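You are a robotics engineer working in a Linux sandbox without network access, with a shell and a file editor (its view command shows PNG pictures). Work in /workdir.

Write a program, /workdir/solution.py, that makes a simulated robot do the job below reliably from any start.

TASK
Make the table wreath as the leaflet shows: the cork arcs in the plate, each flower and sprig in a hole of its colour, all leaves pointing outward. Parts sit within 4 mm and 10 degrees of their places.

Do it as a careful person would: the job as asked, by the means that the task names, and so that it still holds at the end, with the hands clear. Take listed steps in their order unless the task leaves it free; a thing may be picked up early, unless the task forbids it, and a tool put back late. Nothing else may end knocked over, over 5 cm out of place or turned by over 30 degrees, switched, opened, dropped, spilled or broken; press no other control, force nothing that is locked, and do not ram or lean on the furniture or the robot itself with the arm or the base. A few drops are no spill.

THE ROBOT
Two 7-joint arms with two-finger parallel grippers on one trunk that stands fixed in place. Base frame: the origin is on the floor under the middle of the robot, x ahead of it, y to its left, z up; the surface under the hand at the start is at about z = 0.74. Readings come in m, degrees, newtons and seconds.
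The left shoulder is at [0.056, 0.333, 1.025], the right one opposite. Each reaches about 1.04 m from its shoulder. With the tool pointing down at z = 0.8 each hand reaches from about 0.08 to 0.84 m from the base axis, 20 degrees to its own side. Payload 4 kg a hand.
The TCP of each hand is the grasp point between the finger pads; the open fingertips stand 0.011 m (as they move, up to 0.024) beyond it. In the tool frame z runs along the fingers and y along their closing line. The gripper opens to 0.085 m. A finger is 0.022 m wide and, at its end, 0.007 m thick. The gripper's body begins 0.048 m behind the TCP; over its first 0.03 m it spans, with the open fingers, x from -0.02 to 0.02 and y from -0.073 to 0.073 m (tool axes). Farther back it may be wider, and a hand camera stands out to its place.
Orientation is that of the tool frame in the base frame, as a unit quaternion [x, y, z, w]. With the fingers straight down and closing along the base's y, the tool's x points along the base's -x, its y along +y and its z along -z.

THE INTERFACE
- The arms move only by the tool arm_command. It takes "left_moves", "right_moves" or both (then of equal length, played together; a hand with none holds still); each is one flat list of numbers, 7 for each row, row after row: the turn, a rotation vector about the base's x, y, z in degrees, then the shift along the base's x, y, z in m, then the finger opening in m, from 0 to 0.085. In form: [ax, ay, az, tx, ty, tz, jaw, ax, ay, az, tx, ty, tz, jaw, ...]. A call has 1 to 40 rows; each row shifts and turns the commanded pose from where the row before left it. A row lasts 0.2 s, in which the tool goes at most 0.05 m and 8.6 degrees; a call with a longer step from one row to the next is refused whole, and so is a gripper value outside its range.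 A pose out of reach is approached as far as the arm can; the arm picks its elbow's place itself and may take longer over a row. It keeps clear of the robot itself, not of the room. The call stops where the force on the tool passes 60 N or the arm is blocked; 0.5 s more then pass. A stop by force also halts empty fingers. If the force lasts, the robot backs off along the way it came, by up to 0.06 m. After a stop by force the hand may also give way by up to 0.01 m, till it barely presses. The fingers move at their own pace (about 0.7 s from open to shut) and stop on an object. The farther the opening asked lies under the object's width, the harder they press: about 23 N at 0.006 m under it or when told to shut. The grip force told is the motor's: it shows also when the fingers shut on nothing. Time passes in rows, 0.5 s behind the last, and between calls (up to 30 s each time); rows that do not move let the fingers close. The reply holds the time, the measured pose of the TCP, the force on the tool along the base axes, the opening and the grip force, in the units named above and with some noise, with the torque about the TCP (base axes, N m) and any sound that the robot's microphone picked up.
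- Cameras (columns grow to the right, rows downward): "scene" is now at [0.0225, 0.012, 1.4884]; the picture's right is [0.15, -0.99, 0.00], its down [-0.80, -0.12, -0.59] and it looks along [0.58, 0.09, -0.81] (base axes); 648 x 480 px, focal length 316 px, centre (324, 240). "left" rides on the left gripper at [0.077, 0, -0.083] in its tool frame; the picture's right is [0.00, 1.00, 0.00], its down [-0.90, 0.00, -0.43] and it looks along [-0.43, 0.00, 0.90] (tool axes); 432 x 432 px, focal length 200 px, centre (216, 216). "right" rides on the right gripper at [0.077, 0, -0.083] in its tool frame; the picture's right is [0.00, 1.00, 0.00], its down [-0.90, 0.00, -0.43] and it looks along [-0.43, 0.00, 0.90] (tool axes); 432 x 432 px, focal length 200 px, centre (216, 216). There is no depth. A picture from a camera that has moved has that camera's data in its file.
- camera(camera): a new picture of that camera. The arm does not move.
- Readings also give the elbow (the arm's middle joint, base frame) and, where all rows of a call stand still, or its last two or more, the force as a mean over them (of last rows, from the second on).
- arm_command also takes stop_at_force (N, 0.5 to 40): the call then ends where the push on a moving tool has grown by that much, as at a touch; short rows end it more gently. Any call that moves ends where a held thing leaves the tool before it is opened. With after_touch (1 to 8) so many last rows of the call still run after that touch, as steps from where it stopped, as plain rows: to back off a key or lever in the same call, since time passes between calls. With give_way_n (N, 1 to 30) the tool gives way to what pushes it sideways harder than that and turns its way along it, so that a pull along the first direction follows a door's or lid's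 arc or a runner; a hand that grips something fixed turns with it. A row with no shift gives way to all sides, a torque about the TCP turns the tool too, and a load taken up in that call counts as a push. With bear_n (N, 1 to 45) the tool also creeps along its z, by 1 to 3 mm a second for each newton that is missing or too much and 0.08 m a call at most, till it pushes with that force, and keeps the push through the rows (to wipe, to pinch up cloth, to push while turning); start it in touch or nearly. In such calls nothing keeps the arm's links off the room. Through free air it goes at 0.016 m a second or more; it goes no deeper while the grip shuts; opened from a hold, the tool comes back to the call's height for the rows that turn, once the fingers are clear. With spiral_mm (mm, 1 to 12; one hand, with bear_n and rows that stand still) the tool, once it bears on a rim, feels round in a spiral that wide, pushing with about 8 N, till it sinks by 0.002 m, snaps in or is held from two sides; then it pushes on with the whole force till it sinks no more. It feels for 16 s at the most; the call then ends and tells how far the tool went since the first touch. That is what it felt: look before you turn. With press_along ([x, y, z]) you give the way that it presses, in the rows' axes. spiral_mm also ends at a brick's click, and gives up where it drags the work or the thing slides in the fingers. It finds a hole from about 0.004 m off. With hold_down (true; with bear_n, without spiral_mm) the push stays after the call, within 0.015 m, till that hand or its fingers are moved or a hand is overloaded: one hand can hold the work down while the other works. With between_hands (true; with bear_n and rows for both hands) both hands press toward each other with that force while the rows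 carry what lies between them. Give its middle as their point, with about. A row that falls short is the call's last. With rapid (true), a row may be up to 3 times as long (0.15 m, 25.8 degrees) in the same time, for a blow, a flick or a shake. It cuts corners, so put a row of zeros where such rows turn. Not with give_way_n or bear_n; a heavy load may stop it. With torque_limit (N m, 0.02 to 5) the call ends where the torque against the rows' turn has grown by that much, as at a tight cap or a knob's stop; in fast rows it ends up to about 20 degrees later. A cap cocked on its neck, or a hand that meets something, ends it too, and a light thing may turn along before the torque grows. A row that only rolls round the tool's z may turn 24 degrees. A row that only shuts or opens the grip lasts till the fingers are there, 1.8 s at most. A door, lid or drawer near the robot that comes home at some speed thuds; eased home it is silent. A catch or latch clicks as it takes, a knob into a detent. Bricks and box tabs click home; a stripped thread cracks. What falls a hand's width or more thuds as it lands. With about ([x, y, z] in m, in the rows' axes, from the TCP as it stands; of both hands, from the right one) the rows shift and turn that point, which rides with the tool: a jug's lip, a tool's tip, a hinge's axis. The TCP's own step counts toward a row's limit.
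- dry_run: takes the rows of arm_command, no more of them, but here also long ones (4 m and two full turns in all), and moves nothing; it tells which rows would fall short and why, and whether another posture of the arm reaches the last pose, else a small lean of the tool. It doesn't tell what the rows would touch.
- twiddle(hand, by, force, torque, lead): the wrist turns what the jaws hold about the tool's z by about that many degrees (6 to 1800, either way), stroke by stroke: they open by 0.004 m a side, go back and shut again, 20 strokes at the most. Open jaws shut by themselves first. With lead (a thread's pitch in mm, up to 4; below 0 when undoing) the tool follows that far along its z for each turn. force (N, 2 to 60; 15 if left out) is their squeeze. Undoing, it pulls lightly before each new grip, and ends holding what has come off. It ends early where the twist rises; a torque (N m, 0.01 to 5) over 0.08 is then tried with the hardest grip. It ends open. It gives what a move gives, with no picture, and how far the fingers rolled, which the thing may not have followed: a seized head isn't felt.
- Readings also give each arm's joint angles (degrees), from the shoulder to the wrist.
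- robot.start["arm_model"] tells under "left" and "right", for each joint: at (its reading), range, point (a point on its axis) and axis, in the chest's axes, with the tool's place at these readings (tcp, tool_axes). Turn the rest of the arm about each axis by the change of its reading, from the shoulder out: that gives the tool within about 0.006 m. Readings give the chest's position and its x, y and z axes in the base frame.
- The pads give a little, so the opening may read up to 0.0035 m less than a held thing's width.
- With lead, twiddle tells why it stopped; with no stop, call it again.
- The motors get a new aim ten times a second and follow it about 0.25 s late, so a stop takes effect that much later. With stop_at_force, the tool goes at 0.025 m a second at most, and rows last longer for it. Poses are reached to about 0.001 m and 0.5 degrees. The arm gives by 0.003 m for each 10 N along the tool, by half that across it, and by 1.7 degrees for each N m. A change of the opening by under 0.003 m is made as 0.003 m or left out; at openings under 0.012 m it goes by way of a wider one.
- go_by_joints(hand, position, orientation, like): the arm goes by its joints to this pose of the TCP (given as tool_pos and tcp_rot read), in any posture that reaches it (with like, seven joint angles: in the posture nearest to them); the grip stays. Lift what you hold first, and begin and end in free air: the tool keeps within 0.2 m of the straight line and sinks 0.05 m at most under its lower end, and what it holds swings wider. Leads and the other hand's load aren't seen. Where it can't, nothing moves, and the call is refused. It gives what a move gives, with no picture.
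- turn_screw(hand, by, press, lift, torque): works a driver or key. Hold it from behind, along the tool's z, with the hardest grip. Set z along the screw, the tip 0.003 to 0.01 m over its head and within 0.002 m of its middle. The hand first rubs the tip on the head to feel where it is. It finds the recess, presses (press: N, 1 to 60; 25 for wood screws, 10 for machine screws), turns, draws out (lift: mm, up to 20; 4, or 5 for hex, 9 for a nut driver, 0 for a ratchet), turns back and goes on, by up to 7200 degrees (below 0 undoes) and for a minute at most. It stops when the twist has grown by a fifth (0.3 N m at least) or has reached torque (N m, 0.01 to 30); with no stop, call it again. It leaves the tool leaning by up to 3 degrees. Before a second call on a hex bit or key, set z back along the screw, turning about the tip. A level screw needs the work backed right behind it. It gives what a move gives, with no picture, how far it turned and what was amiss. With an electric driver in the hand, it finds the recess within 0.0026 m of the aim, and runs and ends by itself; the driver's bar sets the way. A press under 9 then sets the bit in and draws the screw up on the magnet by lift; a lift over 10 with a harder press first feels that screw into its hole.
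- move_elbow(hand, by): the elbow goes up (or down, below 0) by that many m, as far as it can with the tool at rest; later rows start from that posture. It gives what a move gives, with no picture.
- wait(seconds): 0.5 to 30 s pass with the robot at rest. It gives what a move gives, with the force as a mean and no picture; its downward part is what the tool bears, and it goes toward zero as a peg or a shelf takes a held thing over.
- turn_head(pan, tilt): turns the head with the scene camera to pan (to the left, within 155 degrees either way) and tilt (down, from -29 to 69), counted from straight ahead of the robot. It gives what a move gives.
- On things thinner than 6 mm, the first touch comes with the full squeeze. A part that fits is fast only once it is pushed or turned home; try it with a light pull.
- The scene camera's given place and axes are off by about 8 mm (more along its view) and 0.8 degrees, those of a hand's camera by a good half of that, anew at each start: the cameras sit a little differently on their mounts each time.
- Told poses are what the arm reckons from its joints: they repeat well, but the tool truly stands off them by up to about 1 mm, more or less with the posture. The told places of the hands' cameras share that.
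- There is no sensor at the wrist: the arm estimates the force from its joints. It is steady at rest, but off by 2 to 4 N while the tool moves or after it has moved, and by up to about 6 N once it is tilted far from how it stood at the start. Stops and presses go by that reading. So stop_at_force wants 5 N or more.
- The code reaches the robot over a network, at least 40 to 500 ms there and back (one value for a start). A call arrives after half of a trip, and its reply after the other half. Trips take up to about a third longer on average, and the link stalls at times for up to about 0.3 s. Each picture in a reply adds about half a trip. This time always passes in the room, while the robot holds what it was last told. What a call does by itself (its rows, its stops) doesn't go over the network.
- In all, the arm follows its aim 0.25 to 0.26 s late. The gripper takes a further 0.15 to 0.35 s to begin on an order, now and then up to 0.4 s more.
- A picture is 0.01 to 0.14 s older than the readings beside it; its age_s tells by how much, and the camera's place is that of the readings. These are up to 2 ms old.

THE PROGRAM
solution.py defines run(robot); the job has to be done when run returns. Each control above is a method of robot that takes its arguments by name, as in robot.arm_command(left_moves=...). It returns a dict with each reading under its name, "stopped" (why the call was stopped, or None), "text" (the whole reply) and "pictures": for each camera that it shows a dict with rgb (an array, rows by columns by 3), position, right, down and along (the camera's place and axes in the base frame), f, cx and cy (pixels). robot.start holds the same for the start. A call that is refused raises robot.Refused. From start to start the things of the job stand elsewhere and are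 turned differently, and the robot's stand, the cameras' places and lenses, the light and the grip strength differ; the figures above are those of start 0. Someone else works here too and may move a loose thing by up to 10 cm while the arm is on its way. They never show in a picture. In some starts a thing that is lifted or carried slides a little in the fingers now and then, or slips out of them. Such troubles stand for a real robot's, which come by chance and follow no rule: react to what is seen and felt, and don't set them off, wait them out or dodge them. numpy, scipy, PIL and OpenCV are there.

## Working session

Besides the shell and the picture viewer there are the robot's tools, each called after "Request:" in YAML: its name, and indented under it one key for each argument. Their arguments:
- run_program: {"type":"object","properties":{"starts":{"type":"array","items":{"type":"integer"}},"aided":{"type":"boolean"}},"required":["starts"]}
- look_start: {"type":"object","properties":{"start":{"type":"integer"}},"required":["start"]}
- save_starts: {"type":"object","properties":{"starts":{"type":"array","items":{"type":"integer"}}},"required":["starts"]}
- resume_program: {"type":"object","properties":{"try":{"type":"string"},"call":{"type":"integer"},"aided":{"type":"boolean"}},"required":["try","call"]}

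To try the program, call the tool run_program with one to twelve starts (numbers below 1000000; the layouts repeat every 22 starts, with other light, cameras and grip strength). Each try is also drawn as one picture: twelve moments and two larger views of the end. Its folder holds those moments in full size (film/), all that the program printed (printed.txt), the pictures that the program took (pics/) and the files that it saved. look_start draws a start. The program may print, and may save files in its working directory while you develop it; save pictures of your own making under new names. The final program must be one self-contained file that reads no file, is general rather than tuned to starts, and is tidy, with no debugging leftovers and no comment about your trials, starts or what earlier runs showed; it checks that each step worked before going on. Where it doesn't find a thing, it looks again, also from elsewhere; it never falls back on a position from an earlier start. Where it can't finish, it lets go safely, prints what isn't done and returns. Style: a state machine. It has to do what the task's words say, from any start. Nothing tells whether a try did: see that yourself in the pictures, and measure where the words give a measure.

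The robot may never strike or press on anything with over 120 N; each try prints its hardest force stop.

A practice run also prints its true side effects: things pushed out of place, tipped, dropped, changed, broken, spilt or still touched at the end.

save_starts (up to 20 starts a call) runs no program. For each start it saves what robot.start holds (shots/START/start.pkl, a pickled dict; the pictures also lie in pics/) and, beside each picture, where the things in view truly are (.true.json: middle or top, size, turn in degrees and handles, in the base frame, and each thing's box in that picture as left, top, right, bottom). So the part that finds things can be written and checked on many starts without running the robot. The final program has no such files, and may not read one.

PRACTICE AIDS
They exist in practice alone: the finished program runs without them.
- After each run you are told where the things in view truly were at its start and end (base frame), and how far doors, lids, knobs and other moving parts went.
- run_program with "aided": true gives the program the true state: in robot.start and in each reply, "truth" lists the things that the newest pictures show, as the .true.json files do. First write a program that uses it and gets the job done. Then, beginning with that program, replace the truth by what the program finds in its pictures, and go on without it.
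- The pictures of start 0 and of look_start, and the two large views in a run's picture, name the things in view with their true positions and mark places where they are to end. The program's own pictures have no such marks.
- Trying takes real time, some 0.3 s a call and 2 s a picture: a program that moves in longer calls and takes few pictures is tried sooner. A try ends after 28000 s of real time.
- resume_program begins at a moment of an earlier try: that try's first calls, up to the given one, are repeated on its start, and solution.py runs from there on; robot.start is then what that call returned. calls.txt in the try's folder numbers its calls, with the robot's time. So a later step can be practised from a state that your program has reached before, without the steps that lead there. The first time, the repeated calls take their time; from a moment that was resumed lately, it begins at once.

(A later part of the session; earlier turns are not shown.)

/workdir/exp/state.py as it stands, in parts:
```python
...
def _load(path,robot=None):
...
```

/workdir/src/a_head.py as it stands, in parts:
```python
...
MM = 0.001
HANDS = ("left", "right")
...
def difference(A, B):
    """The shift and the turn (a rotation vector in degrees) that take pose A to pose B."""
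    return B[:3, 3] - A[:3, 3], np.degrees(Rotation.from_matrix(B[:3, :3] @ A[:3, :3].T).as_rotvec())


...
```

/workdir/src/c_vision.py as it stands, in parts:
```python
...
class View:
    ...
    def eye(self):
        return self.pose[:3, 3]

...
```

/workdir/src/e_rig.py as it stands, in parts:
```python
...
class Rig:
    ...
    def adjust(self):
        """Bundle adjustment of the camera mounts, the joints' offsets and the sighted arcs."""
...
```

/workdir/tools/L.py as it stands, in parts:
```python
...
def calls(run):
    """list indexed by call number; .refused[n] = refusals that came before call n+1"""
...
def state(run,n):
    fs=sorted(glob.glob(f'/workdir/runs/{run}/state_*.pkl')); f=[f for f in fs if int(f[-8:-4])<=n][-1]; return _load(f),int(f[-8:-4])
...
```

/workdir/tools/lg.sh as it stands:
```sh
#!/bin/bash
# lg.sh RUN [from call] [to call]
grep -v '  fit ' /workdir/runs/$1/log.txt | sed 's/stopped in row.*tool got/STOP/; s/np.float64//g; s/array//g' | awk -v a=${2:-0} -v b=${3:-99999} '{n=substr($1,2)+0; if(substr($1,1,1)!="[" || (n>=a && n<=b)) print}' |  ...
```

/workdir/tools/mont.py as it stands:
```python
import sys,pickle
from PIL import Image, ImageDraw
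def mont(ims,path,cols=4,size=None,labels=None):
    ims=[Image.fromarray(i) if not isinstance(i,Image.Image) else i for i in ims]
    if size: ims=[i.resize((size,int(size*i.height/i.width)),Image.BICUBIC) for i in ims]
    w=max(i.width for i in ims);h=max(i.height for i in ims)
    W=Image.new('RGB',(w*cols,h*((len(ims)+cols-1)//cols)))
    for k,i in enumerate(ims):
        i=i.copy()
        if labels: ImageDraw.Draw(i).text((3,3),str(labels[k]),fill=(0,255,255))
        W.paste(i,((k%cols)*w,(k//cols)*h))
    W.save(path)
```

View /workdir/tmp/a.png

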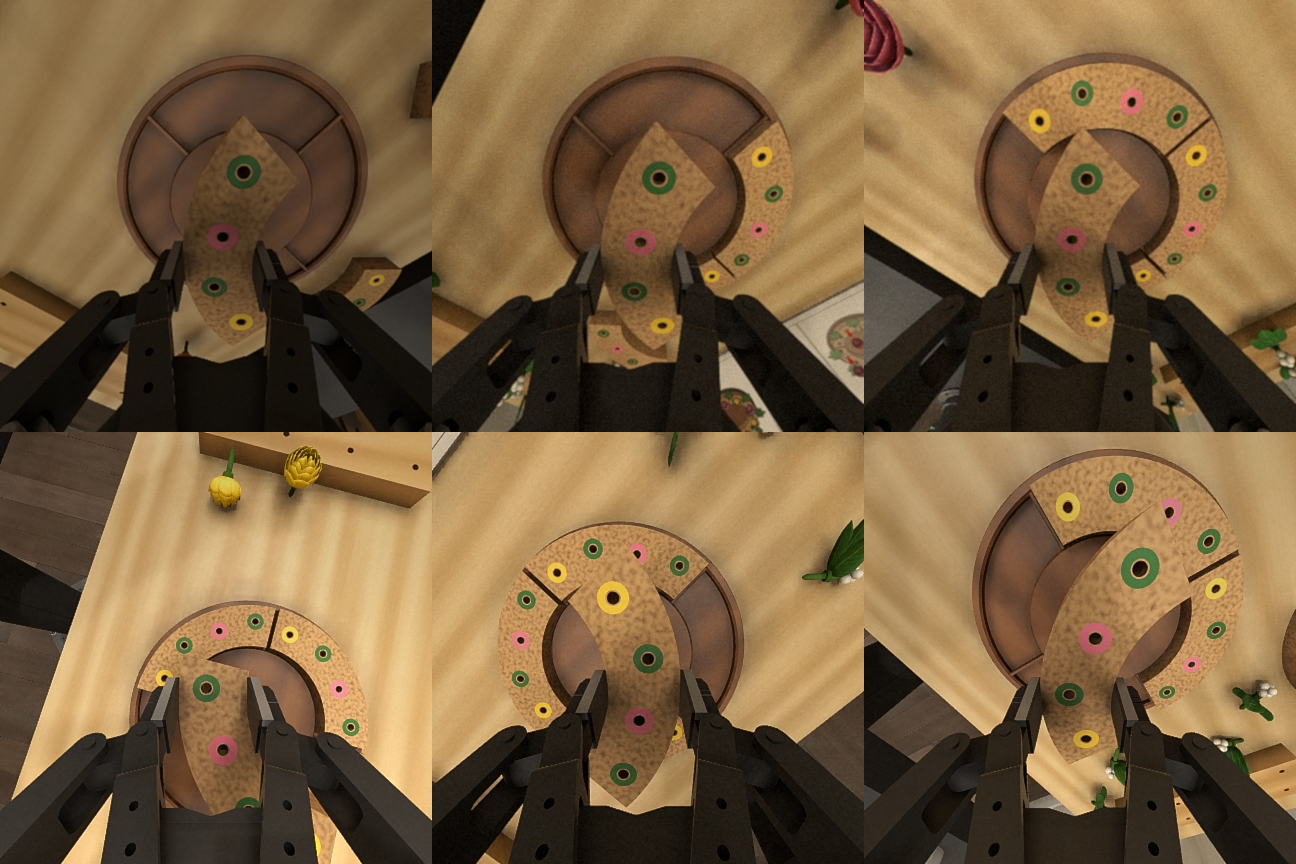

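```bash
cd /workdir; cat > tmp/t.py <<'E'
import sys; sys.path.insert(0,'tools')
from L import *
import glob
for s in (7,10,14,16,17,27):
    run=f'017_start{s}'; fs=sorted(glob.glob(f'runs/{run}/state_*.pkl'))
    a=_load(fs[1]); b=_load(fs[-1])
    for h in HANDS:
        print(s,h,'survey',(a.rig.mounts[h][:3,3]/MM).round(1),difference(np.eye(4),a.rig.mounts[h])[1].round(2),'final',(b.rig.mounts[h][:3,3]/MM).round(1),difference(np.eye(4),b.rig.mounts[h])[1].round(2),'n',sum(len(x.rings) for x in a.rig.sightings if x.camera==h),sum(len(x.rings) for x in b.rig.sightings if x.camera==h), (b.rig.hands[h].base_offset/MM).round(1))
E
python3 tmp/t.py; for s in 7 10 14 16; do W=170 tools/lg.sh 017_start$s 0 400 | grep 'arc in\|arc over\|arc seated'; echo; done
```

```text
[43 t125 r166]   arc in hand [1.3 0.8 0.4] [ 0.  -0.1 -0.1] plate [0.5547 0.1273] 2.7999999999999976
[49 t133 r174]   arc over -0.5 None
[53 t138 r177]   arc seated [ 0.3 -0.6  0.4 -0.6]
[63 t157 r192]   arc in hand [0.4 1.5 1. ] [ 0.  -0.3  0.4] plate [0.555  0.1287] 2.8476900286737807
[67 t163 r198]   arc over 6.1 STOP
[74 t171 r205]   arc over 5.5 STOP
[81 t178 r213]   arc over -1.2 None
[85 t183 r217]   arc seated [ 0.3 -0.4  0.6 -0.4]
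[95 t202 r236]   arc in hand [0.8 2.2 0.6] [ 0.  -0.   0.6] plate [0.5532 0.1278] 2.6885391507846808
[101 t210 r243]   arc over -0.4 None
[105 t216 r248]   arc seated [ 0.8 -0.2  0.6 -0.2]
[115 t240 r268]   arc in hand [0.2 1.3 0.7] [ 0.  -0.1 -0.6] plate [0.552  0.1296] 2.3706052553617285
[119 t246 r273]   arc over -0.9 None
[123 t251 r279]   arc seated [-0.   0.2 -0.2  0.1]

[43 t111 r153]   arc in hand [0.3 1.5 0.1] [-0.  -0.1 -0. ] plate [0.5812 0.0743] 3.399999999999999
[49 t118 r159]   arc over -0.7 None
[53 t122 r162]   arc seated [ 0.2 -0.6  0.3 -0.5]
[63 t142 r178]   arc in hand [1.6 1.2 1. ] [-0.1 -0.2  0. ] plate [0.5804 0.0747] 3.399999999999999
[69 t150 r185]   arc over -1.1 None
[73 t154 r189]   arc seated [0.2 0.3 0.4 0.3]
[84 t180 r209]   arc in hand [ 0.5 -1.2  0.9] [-0.1 -0.1 -0. ] plate [0.5808 0.0763] 4.272680986664935
[90 t188 r215]   arc over -0.7 STOP
[94 t192 r219]   arc seated [ 0.4 -0.2  0.9 -0.1]
[104 t213 r236]   arc in hand [ 0.  -1.1  0.1] [-0.1  0.3 -1. ] plate [0.5819 0.0774] 4.0427202316826945
[108 t218 r240]   arc over -0.6 None
[112 t223 r244]   arc seated [0.2 0.1 0.8 0.1]

[43 t114 r163]   arc in hand [ 0.7 -0.3 -0.5] [ 0.  -0.3 -0.2] plate [ 0.515  -0.0367] 1.799999999999997
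[49 t121 r170]   arc over -0.2 None
[53 t126 r174]   arc seated [ 0.3 -0.2  0.3 -0.2]
[64 t147 r190]   arc in hand [ 1.  -0.9  0.8] [-0.1 -0.1  0.1] plate [ 0.5148 -0.0343] 2.387791075534026
[67 t152 r196]   arc over -0.9 None
[71 t157 r199]   arc seated [ 1.  -0.2  0.9 -0.2]
[103 t244 r290]   arc in hand [-0.3  0.   0.4] [-0.   0.1  0. ] plate [ 0.5138 -0.0349] 2.62815639703224
[107 t249 r296]   arc over 6.3 STOP
[114 t255 r303]   arc over 6.0 STOP
[119 t260 r308]   arc over 5.5 STOP
[235 t587 r557]   arc in hand [-0.2 -0.7  1.2] [-0.  -0.1  0.1] plate [ 0.5153 -0.0348] 1.9888606087619827
[239 t593 r561]   arc over -0.8 STOP
[243 t598 r564]   arc seated [1.2 0.9 1.1 0.9]
[255 t628 r582]   arc in hand [-0.2  0.4  2. ] [0.1 0.1 0.7] plate [ 0.5138 -0.0361] 1.6459261875180915
[261 t636 r587]   arc over -0.6 None
[265 t641 r590]   arc seated [-0.  -0.4  0.1 -0.4]

[200 t560 r535]   arc in hand [-0.1  0.  -0.3] [-0.  -0.1  0. ] plate [ 0.4692 -0.0786] 4.999999999999998
[203 t564 r538]   arc over 7.5 STOP
[208 t568 r541]   arc over 6.9 STOP
[215 t574 r545]   arc over 7.0 STOP
[231 t607 r570]   arc in hand [ 0.  -0.1  0.1] [0. 0. 0.] plate [ 0.4687 -0.0786] 4.6000000000000005
[237 t614 r574]   arc over 7.0 STOP
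[244 t620 r579]   arc over 7.2 STOP
[251 t626 r583]   arc over 7.3 STOP
[367 t954 r867]   arc in hand [ 0.2 -0.1 -0.2] [ 0. -0. -0.] plate [ 0.4687 -0.0788] 4.799999999999999
[371 t959 r871]   arc over 6.7 STOP
[378 t965 r876]   arc over 6.9 STOP
[385 t971 r882]   arc over 6.9 STOP
Traceback (most recent call last):
  File "/workdir/tmp/t.py", line 6, in <module>
    a=_load(fs[1]); b=_load(fs[-1])
      ^^^^^
NameError: name '_load' is not defined. Did you mean: 'float'?
```

```bash
cd /workdir; cat > tmp/t.py <<'E'
import sys; sys.path.insert(0,'tools')
from L import *
import glob
for s in (7,10,14,17,27):
    run=f'017_start{s}'
    a=state(run,34)[0]; b=state(run,5000)[0]
    for h in HANDS:
        print(s,h,'survey',(a.rig.mounts[h][:3,3]/MM).round(1),difference(np.eye(4),a.rig.mounts[h])[1].round(2),'final',(b.rig.mounts[h][:3,3]/MM).round(1),difference(np.eye(4),b.rig.mounts[h])[1].round(2),'n',sum(len(x.rings) for x in a.rig.sightings if x.camera==h),sum(len(x.rings) for x in b.rig.sightings if x.camera==h), (b.rig.hands[h].base_offset/MM).round(1))
C=calls('017_start16'); print([(t['name'],t['centre'],t['yaw'],t['tilt']) for t in C[200][2]['truth'] if 'plate' in t['name'] or 'arc' in t['name']])
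E
python3 tmp/t.py
```

```text
7 left survey [ 0.  -3.5  3.2] [ 0.4  -0.06 -0.11] final [-1.3 -2.6  3.4] [0.51 0.12 0.  ] n 28 98 [0.2 0.1 0.1]
7 right survey [-3.9 -4.3 -8.1] [0.08 0.03 0.13] final [-2.  -2.8 -8.9] [ 0.18 -0.26  0.  ] n 28 100 [-0.2 -0.1 -0.5]
10 left survey [ 1.  -5.   2.8] [-0.2  -0.24 -0.24] final [-0.3 -5.4  4.1] [-0.16 -0.05 -0.18] n 19 92 [ 0.2 -0.2 -0.3]
10 right survey [-1.3 -1.2 -1.5] [ 0.02 -0.07 -0.19] final [-1.1 -0.7 -1. ] [ 0.08 -0.08 -0.21] n 26 101 [-0.2  0.2 -0.2]
14 left survey [  0.8  -0.9 -12.4] [-0.13 -0.4   0.31] final [  0.2  -0.6 -11. ] [ 0.03 -0.35  0.38] n 28 99 [-0.  -0.2 -0.2]
14 right survey [3.4 0.9 7.3] [-0.19  0.23 -0.12] final [4.5 1.3 7.4] [-0.16  0.14 -0.23] n 27 101 [ 0.   0.2 -0.6]
17 left survey [4.4 2.1 6.5] [-0.3  -0.37 -0.12] final [3.6 3.3 7.8] [ 0.   -0.4   0.12] n 30 96 [ 0.1 -0.1 -0.1]
17 right survey [-0.3 -3.5  1.9] [-0.06  0.45  0.01] final [ 1.1 -2.   2.8] [ 0.21  0.36 -0.08] n 24 95 [-0.1  0.1  0.3]
27 left survey [-2.3  0.4  0.6] [ 0.52  0.06 -0.18] final [-0.6  1.  -2.1] [ 0.48 -0.32  0.14] n 19 92 [-0.  -0.6 -0.3]
27 right survey [ 6.1 -3.8 -0.5] [0.09 0.23 0.03] final [ 6.2 -1.8 -1.2] [0.27 0.18 0.19] n 31 105 [ 0.   0.6 -0. ]
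[('wreath plate', [0.477, -0.077, 0.748], -81.0, 0), ('cork arc', [0.475, 0.12, 0.752], 0.0, 0), ('cork arc', [0.711, -0.073, 0.752], -62.0, 0), ('cork arc', [0.488, -0.087, 0.836], -125.0, 0), ('cork arc', [0.665, -0.276, 0.752], 177.0, 0)]
```

```bash
cd /workdir; cat > tmp/t.py <<'E'
import sys; sys.path.insert(0,'tools')
from L import *
import glob,copy
for s in (7,10,14,17,27):
    run=f'017_start{s}'
    a=state(run,34)[0]; b=state(run,5000)[0]
    n0=len(a.rig.sightings); k0=len(a.rig.sighted_arcs)
    full={h:b.rig.mounts[h].copy() for h in HANDS}
    alls=b.rig.sightings; arcs=list(b.rig.sighted_arcs)
    print(s,'survey',[((a.rig.mounts[h][:3,3]-full[h][:3,3])/MM).round(1) for h in HANDS])
    for keep in ([0,1,2,3,4],[0,1,3],[1,3,4]):
      for pick in ((0,1),(2,3)):
        new=[]; cnt=Counter()
        for x in alls[n0:]:
            r=x.rings[x.rings[:,0]==k0+pick[HANDS.index(x.camera)]]
            if len(r) and cnt[x.camera] in keep: new.append(x._replace(rings=r))
            cnt[x.camera]+=1
        b.rig.sightings=alls[:n0]+new; b.rig.sighted_arcs=list(arcs); b.rig.readings=calls(run)[0][2]; b.rig.adjust()
        print('   ',keep,len(new),[((b.rig.mounts[h][:3,3]-full[h][:3,3])/MM).round(1) for h in HANDS])
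E
python3 tmp/t.py
```

```text
7 survey [array([ 1.3, -0.8, -0.2]), array([-2. , -1.5,  0.8])]
    [0, 1, 2, 3, 4] 9 [array([-0.1,  0.5, -0.5]), array([-0.2,  0.8, -0.6])]
    [0, 1, 2, 3, 4] 9 [array([-0.1,  0.4, -0.1]), array([ 0.3,  0.7, -0.3])]
    [0, 1, 3] 6 [array([-0.2, -0. ,  0.1]), array([-0.1, -0.1,  0.4])]
    [0, 1, 3] 6 [array([-0. ,  0.1, -0.1]), array([ 0.2, -0.1,  0.3])]
    [1, 3, 4] 5 [array([ 0. ,  0.3, -0.4]), array([-0. , -0.6,  0.8])]
    [1, 3, 4] 5 [array([ 0.2,  0.4, -0.4]), array([ 0.2, -0.4,  0.2])]
10 survey [array([ 1.3,  0.4, -1.3]), array([-0.2, -0.5, -0.5])]
    [0, 1, 2, 3, 4] 9 [array([ 0. ,  1.1, -1. ]), array([ 0.1,  1.1, -0.6])]
    [0, 1, 2, 3, 4] 10 [array([ 0.1,  1.3, -0.7]), array([ 0.2,  1.1, -0.5])]
    [0, 1, 3] 6 [array([-0.1,  1.1, -1. ]), array([ 0.1,  0.9, -0.3])]
    [0, 1, 3] 6 [array([ 0.1,  1.2, -0.8]), array([ 0.2,  1. , -0.4])]
    [1, 3, 4] 5 [array([ 0.,  1., -1.]), array([ 0.1,  0.7, -0.2])]
    [1, 3, 4] 6 [array([ 0.1,  1.2, -0.9]), array([ 0.2,  0.8, -0.3])]
14 survey [array([ 0.6, -0.3, -1.4]), array([-1. , -0.4, -0.1])]
    [0, 1, 2, 3, 4] 10 [array([ 0.2,  0.7, -0.6]), array([ 0.1,  0.7, -0.5])]
    [0, 1, 2, 3, 4] 9 [array([-0.2,  0.6, -0.4]), array([ 0.3,  0.8, -0.3])]
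    [0, 1, 3] 6 [array([-0.3,  0.6, -0.6]), array([ 0. ,  0.3, -0. ])]
    [0, 1, 3] 6 [array([-0.2,  0.5, -0.5]), array([ 0.2,  0.5, -0.1])]
    [1, 3, 4] 6 [array([ 0.2,  0.7, -0.7]), array([ 0.1,  0.6, -0.4])]
    [1, 3, 4] 5 [array([ 0. ,  0.7, -0.9]), array([ 0.3,  0.4, -0.1])]
17 survey [array([ 0.8, -1.2, -1.3]), array([-1.3, -1.5, -0.9])]
    [0, 1, 2, 3, 4] 10 [array([ 0.2,  0.2, -0.3]), array([ 0.3, -0.2,  0.1])]
    [0, 1, 2, 3, 4] 9 [array([ 0.1,  0.2, -0.1]), array([ 0.2,  0. , -0.1])]
    [0, 1, 3] 6 [array([ 0.2,  0.3, -0.7]), array([ 0.2, -0.1, -0.1])]
    [0, 1, 3] 5 [array([ 0.6, -0.2, -1.2]), array([ 0. ,  0.2, -0.5])]
    [1, 3, 4] 6 [array([ 0.2, -0.2, -0.1]), array([ 0.1, -0.3,  0.1])]
    [1, 3, 4] 5 [array([ 0.4, -0.3,  0.2]), array([ 0.2, -0.3,  0. ])]
27 survey [array([-1.8, -0.6,  2.7]), array([-0. , -2. ,  0.7])]
    [0, 1, 2, 3, 4] 9 [array([-0.3, -0.5,  0.6]), array([ 0.2, -0.1,  0. ])]
    [0, 1, 2, 3, 4] 9 [array([-0.6, -1.1,  1.3]), array([ 0.3, -0.1, -0.1])]
    [0, 1, 3] 6 [array([-0.3, -0.9,  1.2]), array([ 0.1, -0.1, -0. ])]
    [0, 1, 3] 6 [array([-0.4, -1.2,  1.3]), array([ 0.2, -0.5,  0.2])]
    [1, 3, 4] 5 [array([-0. , -0.5,  0.5]), array([ 0.2, -0.7,  0.6])]
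    [1, 3, 4] 5 [array([-0.6, -0.7,  1.4]), array([ 0.2, -0.7,  0.2])]
```

```bash
cd /workdir; for s in 7 10; do W=150 tools/lg.sh 017_start$s 150 3000 | grep 'held\|rings\| over \|: \|gripped crown\|pick' | grep -v 'arc over' | awk '/pick.*/{p=$0} {print}' | sed 's/ t[0-9]* r[0-9]*\]/]/; s/  */ /g' | grep -v 'pick\|gripped' | tail -60; echo; done
```

```text
[655] plant: the rose did not go into its hole
[662] held [0.5 0.01] [0.02 0.03 0.01] mid [ 0.5 -0. 13.3] moved [-1.2 0.1 0.1] [-0.1 2.9 -6. ]
[665] rings (2, 1) 4 2 [-0.2 0.2] [-0.2 0. ]
[671] over -0.4 None slide 0.0 lateral [-0. -0.1 0.4]
[675] examine (2, 1) rose [0.89 0.01] [-1.6 -0.6 0.1] 0.0 0.0 TRUE [0.48, 0.069, 0.778] {'tilt': 0}
[694] held [0.52 0.02] [0.03 0.02 0.01] mid [ 0.2 -0. 14.7] moved [ 0.5 -0.3 0.8] [-0.9 -1.9 14.5]
[697] rings (3, 1) 3 2 [-1.1 -0.7] [-0.2 -1.1]
[702] over -0.8 None slide 0.0 lateral [-0. 0. 0.8]
[706] examine (3, 1) rose [0.88 0.01] [-0.9 0.5 -0.1] 0.0 0.0 TRUE [0.61, 0.05, 0.778] {'tilt': 0}
[725] held [0.57 0.02] [0.03 0.01 0.02] mid [ 0.8 0.1 12.6] moved [ 1.2 -0.1 -1.5] [ 1.1 -3.9 -5.2]
[728] rings (0, 3) 3 1 [0.6 1.3] [0.6 1.3]
[734] over 0.1 STOP slide 0.0 lateral [-0.9 -1.1 -0.1]
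[738] examine (0, 3) buttercup [0.86 0.01] [-0.6 -0.8 0.3] 0.0 0.0 TRUE [0.569, 0.218, 0.778] {'tilt': 0}
[758] held [0.58 0.02] [0.02 0.03 0.01] mid [ 1.9 -0. 13.2] moved [ 2.2 0.4 -1. ] [ 2.2 2.6 -1.8]
[761] rings (3, 3) 3 1 [ 0.5 -1.4] [ 0.5 -1.4]
[767] over -0.4 None slide 0.0 lateral [-0.5 -0.6 0.4]
[771] examine (3, 3) buttercup [0.87 0.01] [-1.4 0.3 0.1] 0.0 0.0 TRUE [0.647, 0.111, 0.778] {'tilt': 0}
[795] held [0.45 0.02] [0.02 0.05 0. ] mid [ 1.9 -0. 12.9] moved [ 1.9 -0.3 -1. ] [ 2.5 -2.2 -1.2]
[798] rings (2, 3) 1 1 [ 0.9 -2. ] [ 0.9 -2. ]
[802] over -0.6 None slide 0.0 lateral [-0.2 -1.2 0.6]
[806] examine (2, 3) buttercup [0.86 0.01] [-0.2 0.5 0.1] 0.0 0.0 TRUE [0.541, 0.031, 0.778] {'tilt': 0}
[826] held [0.47 0.02] [0.02 0.05 0.01] mid [-1.2 0. 13. ] moved [-1.1 0.8 -0.6] [2.4 5.4 8.2]
[829] rings (1, 3) 1 1 [-1. -2.] [-1. -2.]
[833] over -1.2 None slide 0.0 lateral [-0.1 -0.6 1.2]
[837] examine (1, 3) buttercup [0.84 0.01] [-1.6 -0.3 -0.2] 0.0 0.0 TRUE [0.463, 0.139, 0.778] {'tilt': 0}
[850] examine (0, 2) sprig [0.79 0.01] [ 0.1 1.6 -0.3] 1.4 2.6 TRUE [0.619, 0.231, 0.775] {'tilt': 3} twist 0.8
[850] examine (0, 0) sprig [0.82 0. ] [ 1. 0.8 -0.9] -0.9 1.2 TRUE [0.676, 0.155, 0.775] {'tilt': 3} twist -1.2
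[850] examine (2, 0) sprig [0.78 0.01] [-3. 2. -0.3] 0.5 2.4 TRUE [0.436, 0.093, 0.775] {'tilt': 4} twist 2.8
[850] examine (0, 1) rose [0.91 0. ] [-2. -1.8 4.3] 0.0 0.0 TRUE [0.631, 0.181, 0.778] {'tilt': 0}
[850] examine (1, 1) rose [0.9 0. ] [ 1.9 1.6 -0. ] 0.0 0.0 TRUE [0.5, 0.2, 0.778] {'tilt': 0}
[850] examine (2, 1) rose [0.9 0.01] [-0.7 0.4 -0.7] 0.0 0.0 TRUE [0.48, 0.068, 0.778] {'tilt': 0}
[850] examine (3, 1) rose [0.92 0. ] [ 0.4 -1. -4.1] 0.0 0.0 TRUE [0.61, 0.049, 0.778] {'tilt': 0}
[850] examine (0, 3) buttercup [0.87 0. ] [-0.7 -1.2 -0.5] 0.0 0.0 TRUE [0.569, 0.218, 0.778] {'tilt': 0}
[850] examine (3, 3) buttercup [0.89 0. ] [-0.8 1.7 1.9] 0.0 0.0 TRUE [0.647, 0.11, 0.778] {'tilt': 0}
[850] examine (2, 3) buttercup [0.88 0. ] [-1.1 3.2 0.2] 0.0 0.0 TRUE [0.541, 0.031, 0.778] {'tilt': 0}
[850] examine (1, 3) buttercup [0.88 0. ] [ 0.8 0.7 -1.5] 0.0 0.0 TRUE [0.463, 0.139, 0.778] {'tilt': 0}
[870] examine (0, 2) sprig [0.78 0.01] [ 0.2 0.9 -0.6] 1.1 2.7 TRUE [0.619, 0.231, 0.775] {'tilt': 3} twist 0.8
[870] examine (0, 0) sprig [0.82 0.01] [ 0.8 0.7 -0.6] -1.1 1.3 TRUE [0.676, 0.155, 0.775] {'tilt': 3} twist -1.2
[870] examine (2, 0) sprig [0.78 0.01] [-3. 1.6 0.9] 0.1 3.9 TRUE [0.436, 0.093, 0.775] {'tilt': 4} twist 2.8
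[870] examine (0, 1) rose [0.9 0. ] [-1.8 -2. 4.1] 0.0 0.0 TRUE [0.631, 0.181, 0.778] {'tilt': 0}
[870] examine (1, 1) rose [0.91 0. ] [ 0.5 2.2 -1.7] 0.0 0.0 TRUE [0.5, 0.2, 0.778] {'tilt': 0}
[870] examine (2, 1) rose [0.9 0. ] [-0.8 0.6 -1.1] 0.0 0.0 TRUE [0.48, 0.068, 0.778] {'tilt': 0}
[870] examine (3, 1) rose [0.98 0. ] [ 0.5 -0.7 -4.8] 0.0 0.0 TRUE [0.61, 0.049, 0.778] {'tilt': 0}
[870] examine (0, 3) buttercup [0.89 0. ] [-0.4 -0.5 -1.1] 0.0 0.0 TRUE [0.569, 0.218, 0.778] {'tilt': 0}
[870] examine (3, 3) buttercup [0.89 0. ] [-0.6 1.8 1.5] 0.0 0.0 TRUE [0.647, 0.11, 0.778] {'tilt': 0}
[870] examine (2, 3) buttercup [0.88 0. ] [-1.1 3. 0.7] 0.0 0.0 TRUE [0.541, 0.031, 0.778] {'tilt': 0}
[870] examine (1, 3) buttercup [0.88 0. ] [ 0.7 1.3 -2. ] 0.0 0.0 TRUE [0.463, 0.139, 0.778] {'tilt': 0}
[890] examine (0, 2) sprig [0.78 0. ] [ 0.2 1.4 -0.4] 1.9 2.6 TRUE [0.619, 0.231, 0.775] {'tilt': 3} twist 0.8
[890] examine (0, 0) sprig [0.82 0. ] [ 0.8 0.7 -0.7] -1.0 1.4 TRUE [0.676, 0.154, 0.775] {'tilt': 3} twist -1.2
[890] examine (2, 0) sprig [0.77 0.01] [-3. 2.1 -0.9] 0.4 1.9 TRUE [0.436, 0.093, 0.775] {'tilt': 4} twist 2.8
[890] examine (0, 1) rose [0.91 0. ] [-1.9 -1.5 3.7] 0.0 0.0 TRUE [0.631, 0.181, 0.778] {'tilt': 0}
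[890] examine (1, 1) rose [0.9 0. ] [ 1.5 1.9 -0.8] 0.0 0.0 TRUE [0.5, 0.2, 0.778] {'tilt': 0}
[890] examine (2, 1) rose [0.9 0. ] [-1. 0.7 -0.9] 0.0 0.0 TRUE [0.48, 0.068, 0.778] {'tilt': 0}
[890] examine (3, 1) rose [0.92 0. ] [ 0.3 -0.4 -3.6] 0.0 0.0 TRUE [0.61, 0.049, 0.778] {'tilt': 0}
[890] examine (0, 3) buttercup [0.88 0. ] [-0.5 -0.2 -1.1] 0.0 0.0 TRUE [0.569, 0.218, 0.778] {'tilt': 0}
[890] examine (3, 3) buttercup [0.89 0. ] [-0.9 1.8 2.5] 0.0 0.0 TRUE [0.647, 0.11, 0.778] {'tilt': 0}
[890] examine (2, 3) buttercup [0.89 0. ] [-1.5 2.8 0.1] 0.0 0.0 TRUE [0.541, 0.031, 0.778] {'tilt': 0}
[890] examine (1, 3) buttercup [0.88 0. ] [ 0.8 1.1 -2. ] 0.0 0.0 TRUE [0.463, 0.139, 0.778] {'tilt': 0}
[891] Not done: 1 part(s) awry
[891] END {'go_by_joints': (261, 721), 'camera': (246, 156), 'arm_command': (384, 465)} cpu 243

[572] held [0.53 0.01] [0. 0.02 0.01] mid [ 4. 0. 14.5] moved [ 4.4 -0.3 0.8] [-1.5 -6.7 3.7]
[575] rings (1, 1) 6 2 [-0.5 0.8] [-0.7 0.8]
[578] over -0.4 None slide 0.0 lateral [ 0.1 -0.1 0.4]
[602] held [0.62 0.01] [0.01 0.02 0.01] mid [ 0.7 0.1 13.8] moved [ 0.6 -0.1 0.1] [-2.4 -0.3 -6.2]
[605] rings (2, 1) 5 2 [ 0.2 -1.6] [ 0.2 -1.8]
[611] over -0.2 None slide 0.0 lateral [0. 0. 0.2]
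[615] examine (2, 1) rose [0.87 0.01] [-0.2 -0.1 0. ] 0.0 0.0 TRUE [0.509, 0.018, 0.778] {'tilt': 0}
[634] held [0.53 0.01] [0.02 0.01 0.01] mid [ 1.1 0. 14.1] moved [1.4 0. 0.7] [-0.3 -1.3 -0.9]
[637] rings (3, 1) 4 2 [-0.2 -0.5] [ 0. -0.6]
[641] over -0.7 None slide 0.0 lateral [-0.3 0.3 0.7]
[645] examine (3, 1) rose [0.85 0.02] [-0.4 0.7 -0. ] 0.0 0.0 TRUE [0.64, 0.002, 0.778] {'tilt': 0}
[664] held [0.54 0.01] [0.03 0.02 0. ] mid [ 1. 0. 14.3] moved [1.3 0.3 0.1] [ 5.4 -7.2 -7.7]
[667] rings (0, 3) 3 1 [-0.8 2.6] [-0.8 2.6]
[670] over -0.9 None slide 0.0 lateral [-0.6 0.1 0.9]
[674] examine (0, 3) buttercup [0.63 0.02] [-0.2 -1. 0.1] 0.0 0.0 TRUE [0.596, 0.169, 0.778] {'tilt': 0}
[695] held [0.48 0.01] [0.01 0.01 0. ] mid [ 1.3 0. 13.3] moved [ 1.8 0.3 -0.7] [-4.4 -3.2 8.9]
[698] rings (3, 3) 3 1 [-0.1 -1.3] [-0.1 -1.3]
[704] over 17.7 STOP slide 0.0 lateral [ 0.5 -0.1 -17.7]
[704] plant: the buttercup did not go into its hole
[711] held [0.55 0. ] [0. 0.01 0. ] mid [ 1.3 0.1 13.4] moved [-0. 0. 0.1] [-1.5 0.3 3.1]
[714] rings (3, 3) 3 1 [0.4 0.2] [0.4 0.2]
[720] over 17.7 STOP slide 0.0 lateral [ -0.1 0.3 -17.7]
[720] plant: the buttercup did not go into its hole
[727] held [0.36 0.02] [0.04 0.04 0. ] mid [ 0.9 0. 13.6] moved [-0.4 -0. 0.2] [0.3 0. 0.2]
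[730] plant: the buttercup has slid in the fingers
[736] held [0.53 0.01] [0. 0.03 0. ] mid [ 0.8 0.1 13.4] moved [-0. 0.1 -0.2] [-0.2 0.6 -0.2]
[739] rings (3, 3) 2 0 None []
[755] over -0.5 None slide 0.0 lateral [0.1 0.5 0.5]
[759] examine (3, 3) buttercup [0.75 0.01] [-0.4 0.2 0. ] 0.0 0.0 TRUE [0.677, 0.064, 0.778] {'tilt': 0}
[779] held [0.43 0.01] [0.01 0.03 0. ] mid [-0.2 0.1 12.7] moved [ 0.2 0.3 -1.1] [-1.2 -0.5 -2.1]
[782] rings (1, 3) 2 1 [-0.1 -0.7] [-0.1 -0.7]
[788] over -0.9 STOP slide 0.0 lateral [-0.1 -0.3 0.9]
[792] examine (1, 3) buttercup [0.63 0.02] [-1.5 -0.3 -0. ] 0.0 0.0 TRUE [0.49, 0.087, 0.778] {'tilt': 0}
[816] held [0.62 0.01] [0.02 0.01 0. ] mid [ 1.6 0.1 13.6] moved [ 2.3 -0. 0. ] [-2.4 -3.7 5.9]
[819] rings (2, 3) 1 1 [ 1. -1.] [ 1. -1.]
[825] over -0.6 STOP slide 0.0 lateral [ 0.1 -0. 0.6]
[829] examine (2, 3) buttercup [0.73 0.01] [0. 0.9 0.1] 0.0 0.0 TRUE [0.572, -0.018, 0.778] {'tilt': 0}
[842] examine (2, 2) sprig [0.74 0.01] [-1.5 1.2 -0.2] -0.2 2.5 TRUE [0.524, -0.032, 0.775] {'tilt': 4} twist 0.8
[842] examine (2, 0) sprig [0.78 0.01] [-2.3 2.6 0.7] -1.5 3.6 TRUE [0.466, 0.042, 0.775] {'tilt': 4} twist 1.8
[842] examine (3, 2) sprig [0.82 0. ] [-0.4 -0.2 -0.6] 0.2 1.9 TRUE [0.69, 0.014, 0.775] {'tilt': 3} twist -0.2
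[842] examine (0, 1) rose [0.91 0. ] [-2.9 -2.4 3.1] 0.0 0.0 TRUE [0.659, 0.132, 0.778] {'tilt': 0}
[842] examine (1, 1) rose [0.9 0. ] [ 2.1 -1.1 1.7] 0.0 0.0 TRUE [0.526, 0.15, 0.778] {'tilt': 0}
[842] examine (2, 1) rose [0.89 0.01] [0.8 2. 1.5] 0.0 0.0 TRUE [0.51, 0.018, 0.778] {'tilt': 0}
[842] examine (3, 1) rose [0.9 0. ] [-2.2 2.8 2.7] 0.0 0.0 TRUE [0.64, 0.001, 0.778] {'tilt': 0}
[842] examine (0, 3) buttercup [0.82 0.01] [0.2 0.6 1.2] 0.0 0.0 TRUE [0.596, 0.169, 0.778] {'tilt': 0}
[842] examine (3, 3) buttercup [0.88 0. ] [-1.8 0.3 1.1] 0.0 0.0 TRUE [0.677, 0.064, 0.778] {'tilt': 0}
[842] examine (1, 3) buttercup [0.86 0. ] [ 1.1 0. -2. ] 0.0 0.0 TRUE [0.49, 0.087, 0.778] {'tilt': 0}
[842] examine (2, 3) buttercup [0.84 0. ] [-1.2 1.9 0.2] 0.0 0.0 TRUE [0.572, -0.018, 0.778] {'tilt': 0}
[862] examine (2, 2) sprig [0.73 0.01] [-1.3 1.2 0.7] -0.6 3.0 TRUE [0.524, -0.032, 0.775] {'tilt': 4} twist 1.8
[862] examine (2, 0) sprig [0.78 0.01] [-2. 2.9 0.5] -0.7 3.2 TRUE [0.466, 0.042, 0.775] {'tilt': 4} twist 1.8
[862] examine (3, 2) sprig [0.82 0. ] [-0.3 0. -0.6] -0.1 1.8 TRUE [0.69, 0.014, 0.775] {'tilt': 3} twist -0.2
[862] examine (0, 1) rose [0.91 0. ] [-2.6 -2.7 2.5] 0.0 0.0 TRUE [0.658, 0.132, 0.778] {'tilt': 0}
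[862] examine (1, 1) rose [0.91 0. ] [ 2.2 -0.8 1.1] 0.0 0.0 TRUE [0.526, 0.15, 0.778] {'tilt': 0}
[862] examine (2, 1) rose [0.89 0. ] [ 0.3 1.8 -0.4] 0.0 0.0 TRUE [0.51, 0.018, 0.778] {'tilt': 0}
[862] examine (3, 1) rose [0.9 0. ] [-2.3 2.9 2.8] 0.0 0.0 TRUE [0.64, 0.001, 0.778] {'tilt': 0}
[862] examine (0, 3) buttercup [0.8 0.01] [0.1 1.5 0.1] 0.0 0.0 TRUE [0.596, 0.169, 0.778] {'tilt': 0}
[862] examine (3, 3) buttercup [0.87 0. ] [-1.7 0.4 1. ] 0.0 0.0 TRUE [0.677, 0.064, 0.778] {'tilt': 0}
[862] examine (1, 3) buttercup [0.87 0. ] [ 0.1 1. -3.1] 0.0 0.0 TRUE [0.49, 0.087, 0.778] {'tilt': 0}
[862] examine (2, 3) buttercup [0.85 0. ] [-1. 2.2 -0. ] 0.0 0.0 TRUE [0.572, -0.018, 0.778] {'tilt': 0}
[863] END {'go_by_joints': (257, 678), 'camera': (236, 123), 'arm_command': (370, 406)} cpu 222
```

```bash
cd /workdir; for s in 7 10 14 17 27; do echo S$s; W=150 tools/lg.sh 017_start$s 150 3000 | grep ' held\|rings\| over \|: ' | grep -v 'arc over\|examine' | sed 's/ t[0-9]* r[0-9]*\]/]/; s/  */ /g' | grep -B3 -A3 'did not go' | grep -v 'did not go\|^--' | sed 's/held \[[^]]*\] \[[^]]*\]//; s/slide 0.0//'; done; for s in 7 10 14 17 27; do W=150 tools/lg.sh 017_start$s 150 3000 | grep ' over ' | grep -v 'arc over' | awk '{printf "%s ",$5}'; echo; done
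```

```text
S7
[521]  mid [ 1.2 -0. 12.5] moved [ 0.6 -0.5 -0.8] [ 3. -10.5 3.8]
[524] rings (0, 1) 6 2 [ 0.5 -1.3] [ 0.5 -0.7]
[529] over 18.1 STOP  lateral [ -0.5 0.3 -18.1]
[536]  mid [ 3.1 0. 13.2] moved [1.9 0.1 0.7] [ 1.4 -4.3 0.1]
[539] rings (0, 1) 5 2 [-0.1 0.2] [0.1 0.2]
[545] over 18.2 STOP  lateral [ -0.3 -0.1 -18.2]
[552]  mid [ 2.9 0.1 13. ] moved [-0.2 0. -0.1] [-3. -0.5 7.9]
[555] rings (0, 1) 6 2 [-0.4 -0.2] [-0.2 -0.1]
[561] over 17.6 STOP  lateral [ -0.5 0.4 -17.6]
[569]  mid [ 2.5 0.1 12.7] moved [-0.4 -0. -0.3] [-0.6 0.2 -1.9]
[572] rings (0, 1) 6 2 [ 0.2 -0.1] [-0. -0.1]
[576] over -0.5 None slide 0.6 lateral [-0.3 -0.8 0.5]
[633]  mid [ 1. 0. 13.5] moved [ 0.9 0. -0.4] [-0.9 -2.7 -4.3]
[636] rings (2, 1) 5 2 [-0. -0.5] [-0.1 -0.7]
[642] over 18.3 STOP  lateral [ -0.4 0.1 -18.3]
[649]  mid [ 1.7 -0.1 13.3] moved [ 0.7 -0.1 -0.2] [-0.1 -1.3 7.5]
[652] rings (2, 1) 5 2 [-0. 0.1] [-0.1 0. ]
[655] over 18.6 STOP  lateral [ -0.1 0.1 -18.6]
[662]  mid [ 0.5 -0. 13.3] moved [-1.2 0.1 0.1] [-0.1 2.9 -6. ]
[665] rings (2, 1) 4 2 [-0.2 0.2] [-0.2 0. ]
[671] over -0.4 None  lateral [-0. -0.1 0.4]
S10
[523]  mid [ 5.9 0.1 18. ] moved [6.1 0. 4.2] [ -2.8 -10.2 1.8]
[527] rings (0, 1) 4 1 None [ 0.9 -0.9]
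[533] over 17.9 STOP  lateral [ -0.1 1.1 -17.9]
[541]  mid [ 0.5 0.1 25.4] moved [-5.4 0. 7.4] [-2.5 -3.7 2.3]
[544] rings (0, 1) 4 1 None [ 0.8 -1.2]
[548] over 0.2 None  lateral [ 0. -0.4 -0.2]
[695]  mid [ 1.3 0. 13.3] moved [ 1.8 0.3 -0.7] [-4.4 -3.2 8.9]
[698] rings (3, 3) 3 1 [-0.1 -1.3] [-0.1 -1.3]
[704] over 17.7 STOP  lateral [ 0.5 -0.1 -17.7]
[711]  mid [ 1.3 0.1 13.4] moved [-0. 0. 0.1] [-1.5 0.3 3.1]
[714] rings (3, 3) 3 1 [0.4 0.2] [0.4 0.2]
[720] over 17.7 STOP  lateral [ -0.1 0.3 -17.7]
[727]  mid [ 0.9 0. 13.6] moved [-0.4 -0. 0.2] [0.3 0. 0.2]
[730] plant: the buttercup has slid in the fingers
[736]  mid [ 0.8 0.1 13.4] moved [-0. 0.1 -0.2] [-0.2 0.6 -0.2]
S14
[697]  mid [-1.3 -0.1 15. ] moved [-1.3 0.1 1.1] [ 2.4 0.5 10. ]
[700] rings (1, 1) 6 2 [-0.2 0.8] [-0.4 0.7]
[706] over 18.2 STOP  lateral [ -0.4 -0.4 -18.2]
[717]  mid [-1.2 0. 14.7] moved [ 0.2 0.1 -0.3] [-0.8 -1.4 -1.7]
[720] rings (1, 1) 6 2 [-0.1 -0.6] [-0.3 -0.5]
[726] over -0.4 None  lateral [-0.4 0.2 0.4]
S17
S27
-0.4 0.0 -0.0 -0.1 -0.7 -0.0 0.2 0.2 18.1 18.2 17.6 -0.5 -0.9 18.3 18.6 -0.4 -0.8 0.1 -0.4 -0.6 -1.2 
0.4 0.6 -0.3 -0.1 0.1 -0.1 -0.0 -1.0 17.9 0.2 -0.4 -0.2 -0.7 -0.9 17.7 17.7 -0.5 -0.9 -0.6 
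0.1 0.4 -0.4 0.1 -0.4 0.4 -0.5 -0.7 -1.2 18.2 -0.4 -1.1 -1.0 -1.2 -1.0 -0.8 -1.2 
-0.8 -0.3 -0.6 -0.0 -0.5 -1.2 -0.8 
0.4 -0.9 1.0 0.2 0.4 -0.3 -0.6 0.9 -0.6 0.3 -1.1 -0.3 -0.5 -0.5 0.4 -1.0 
```

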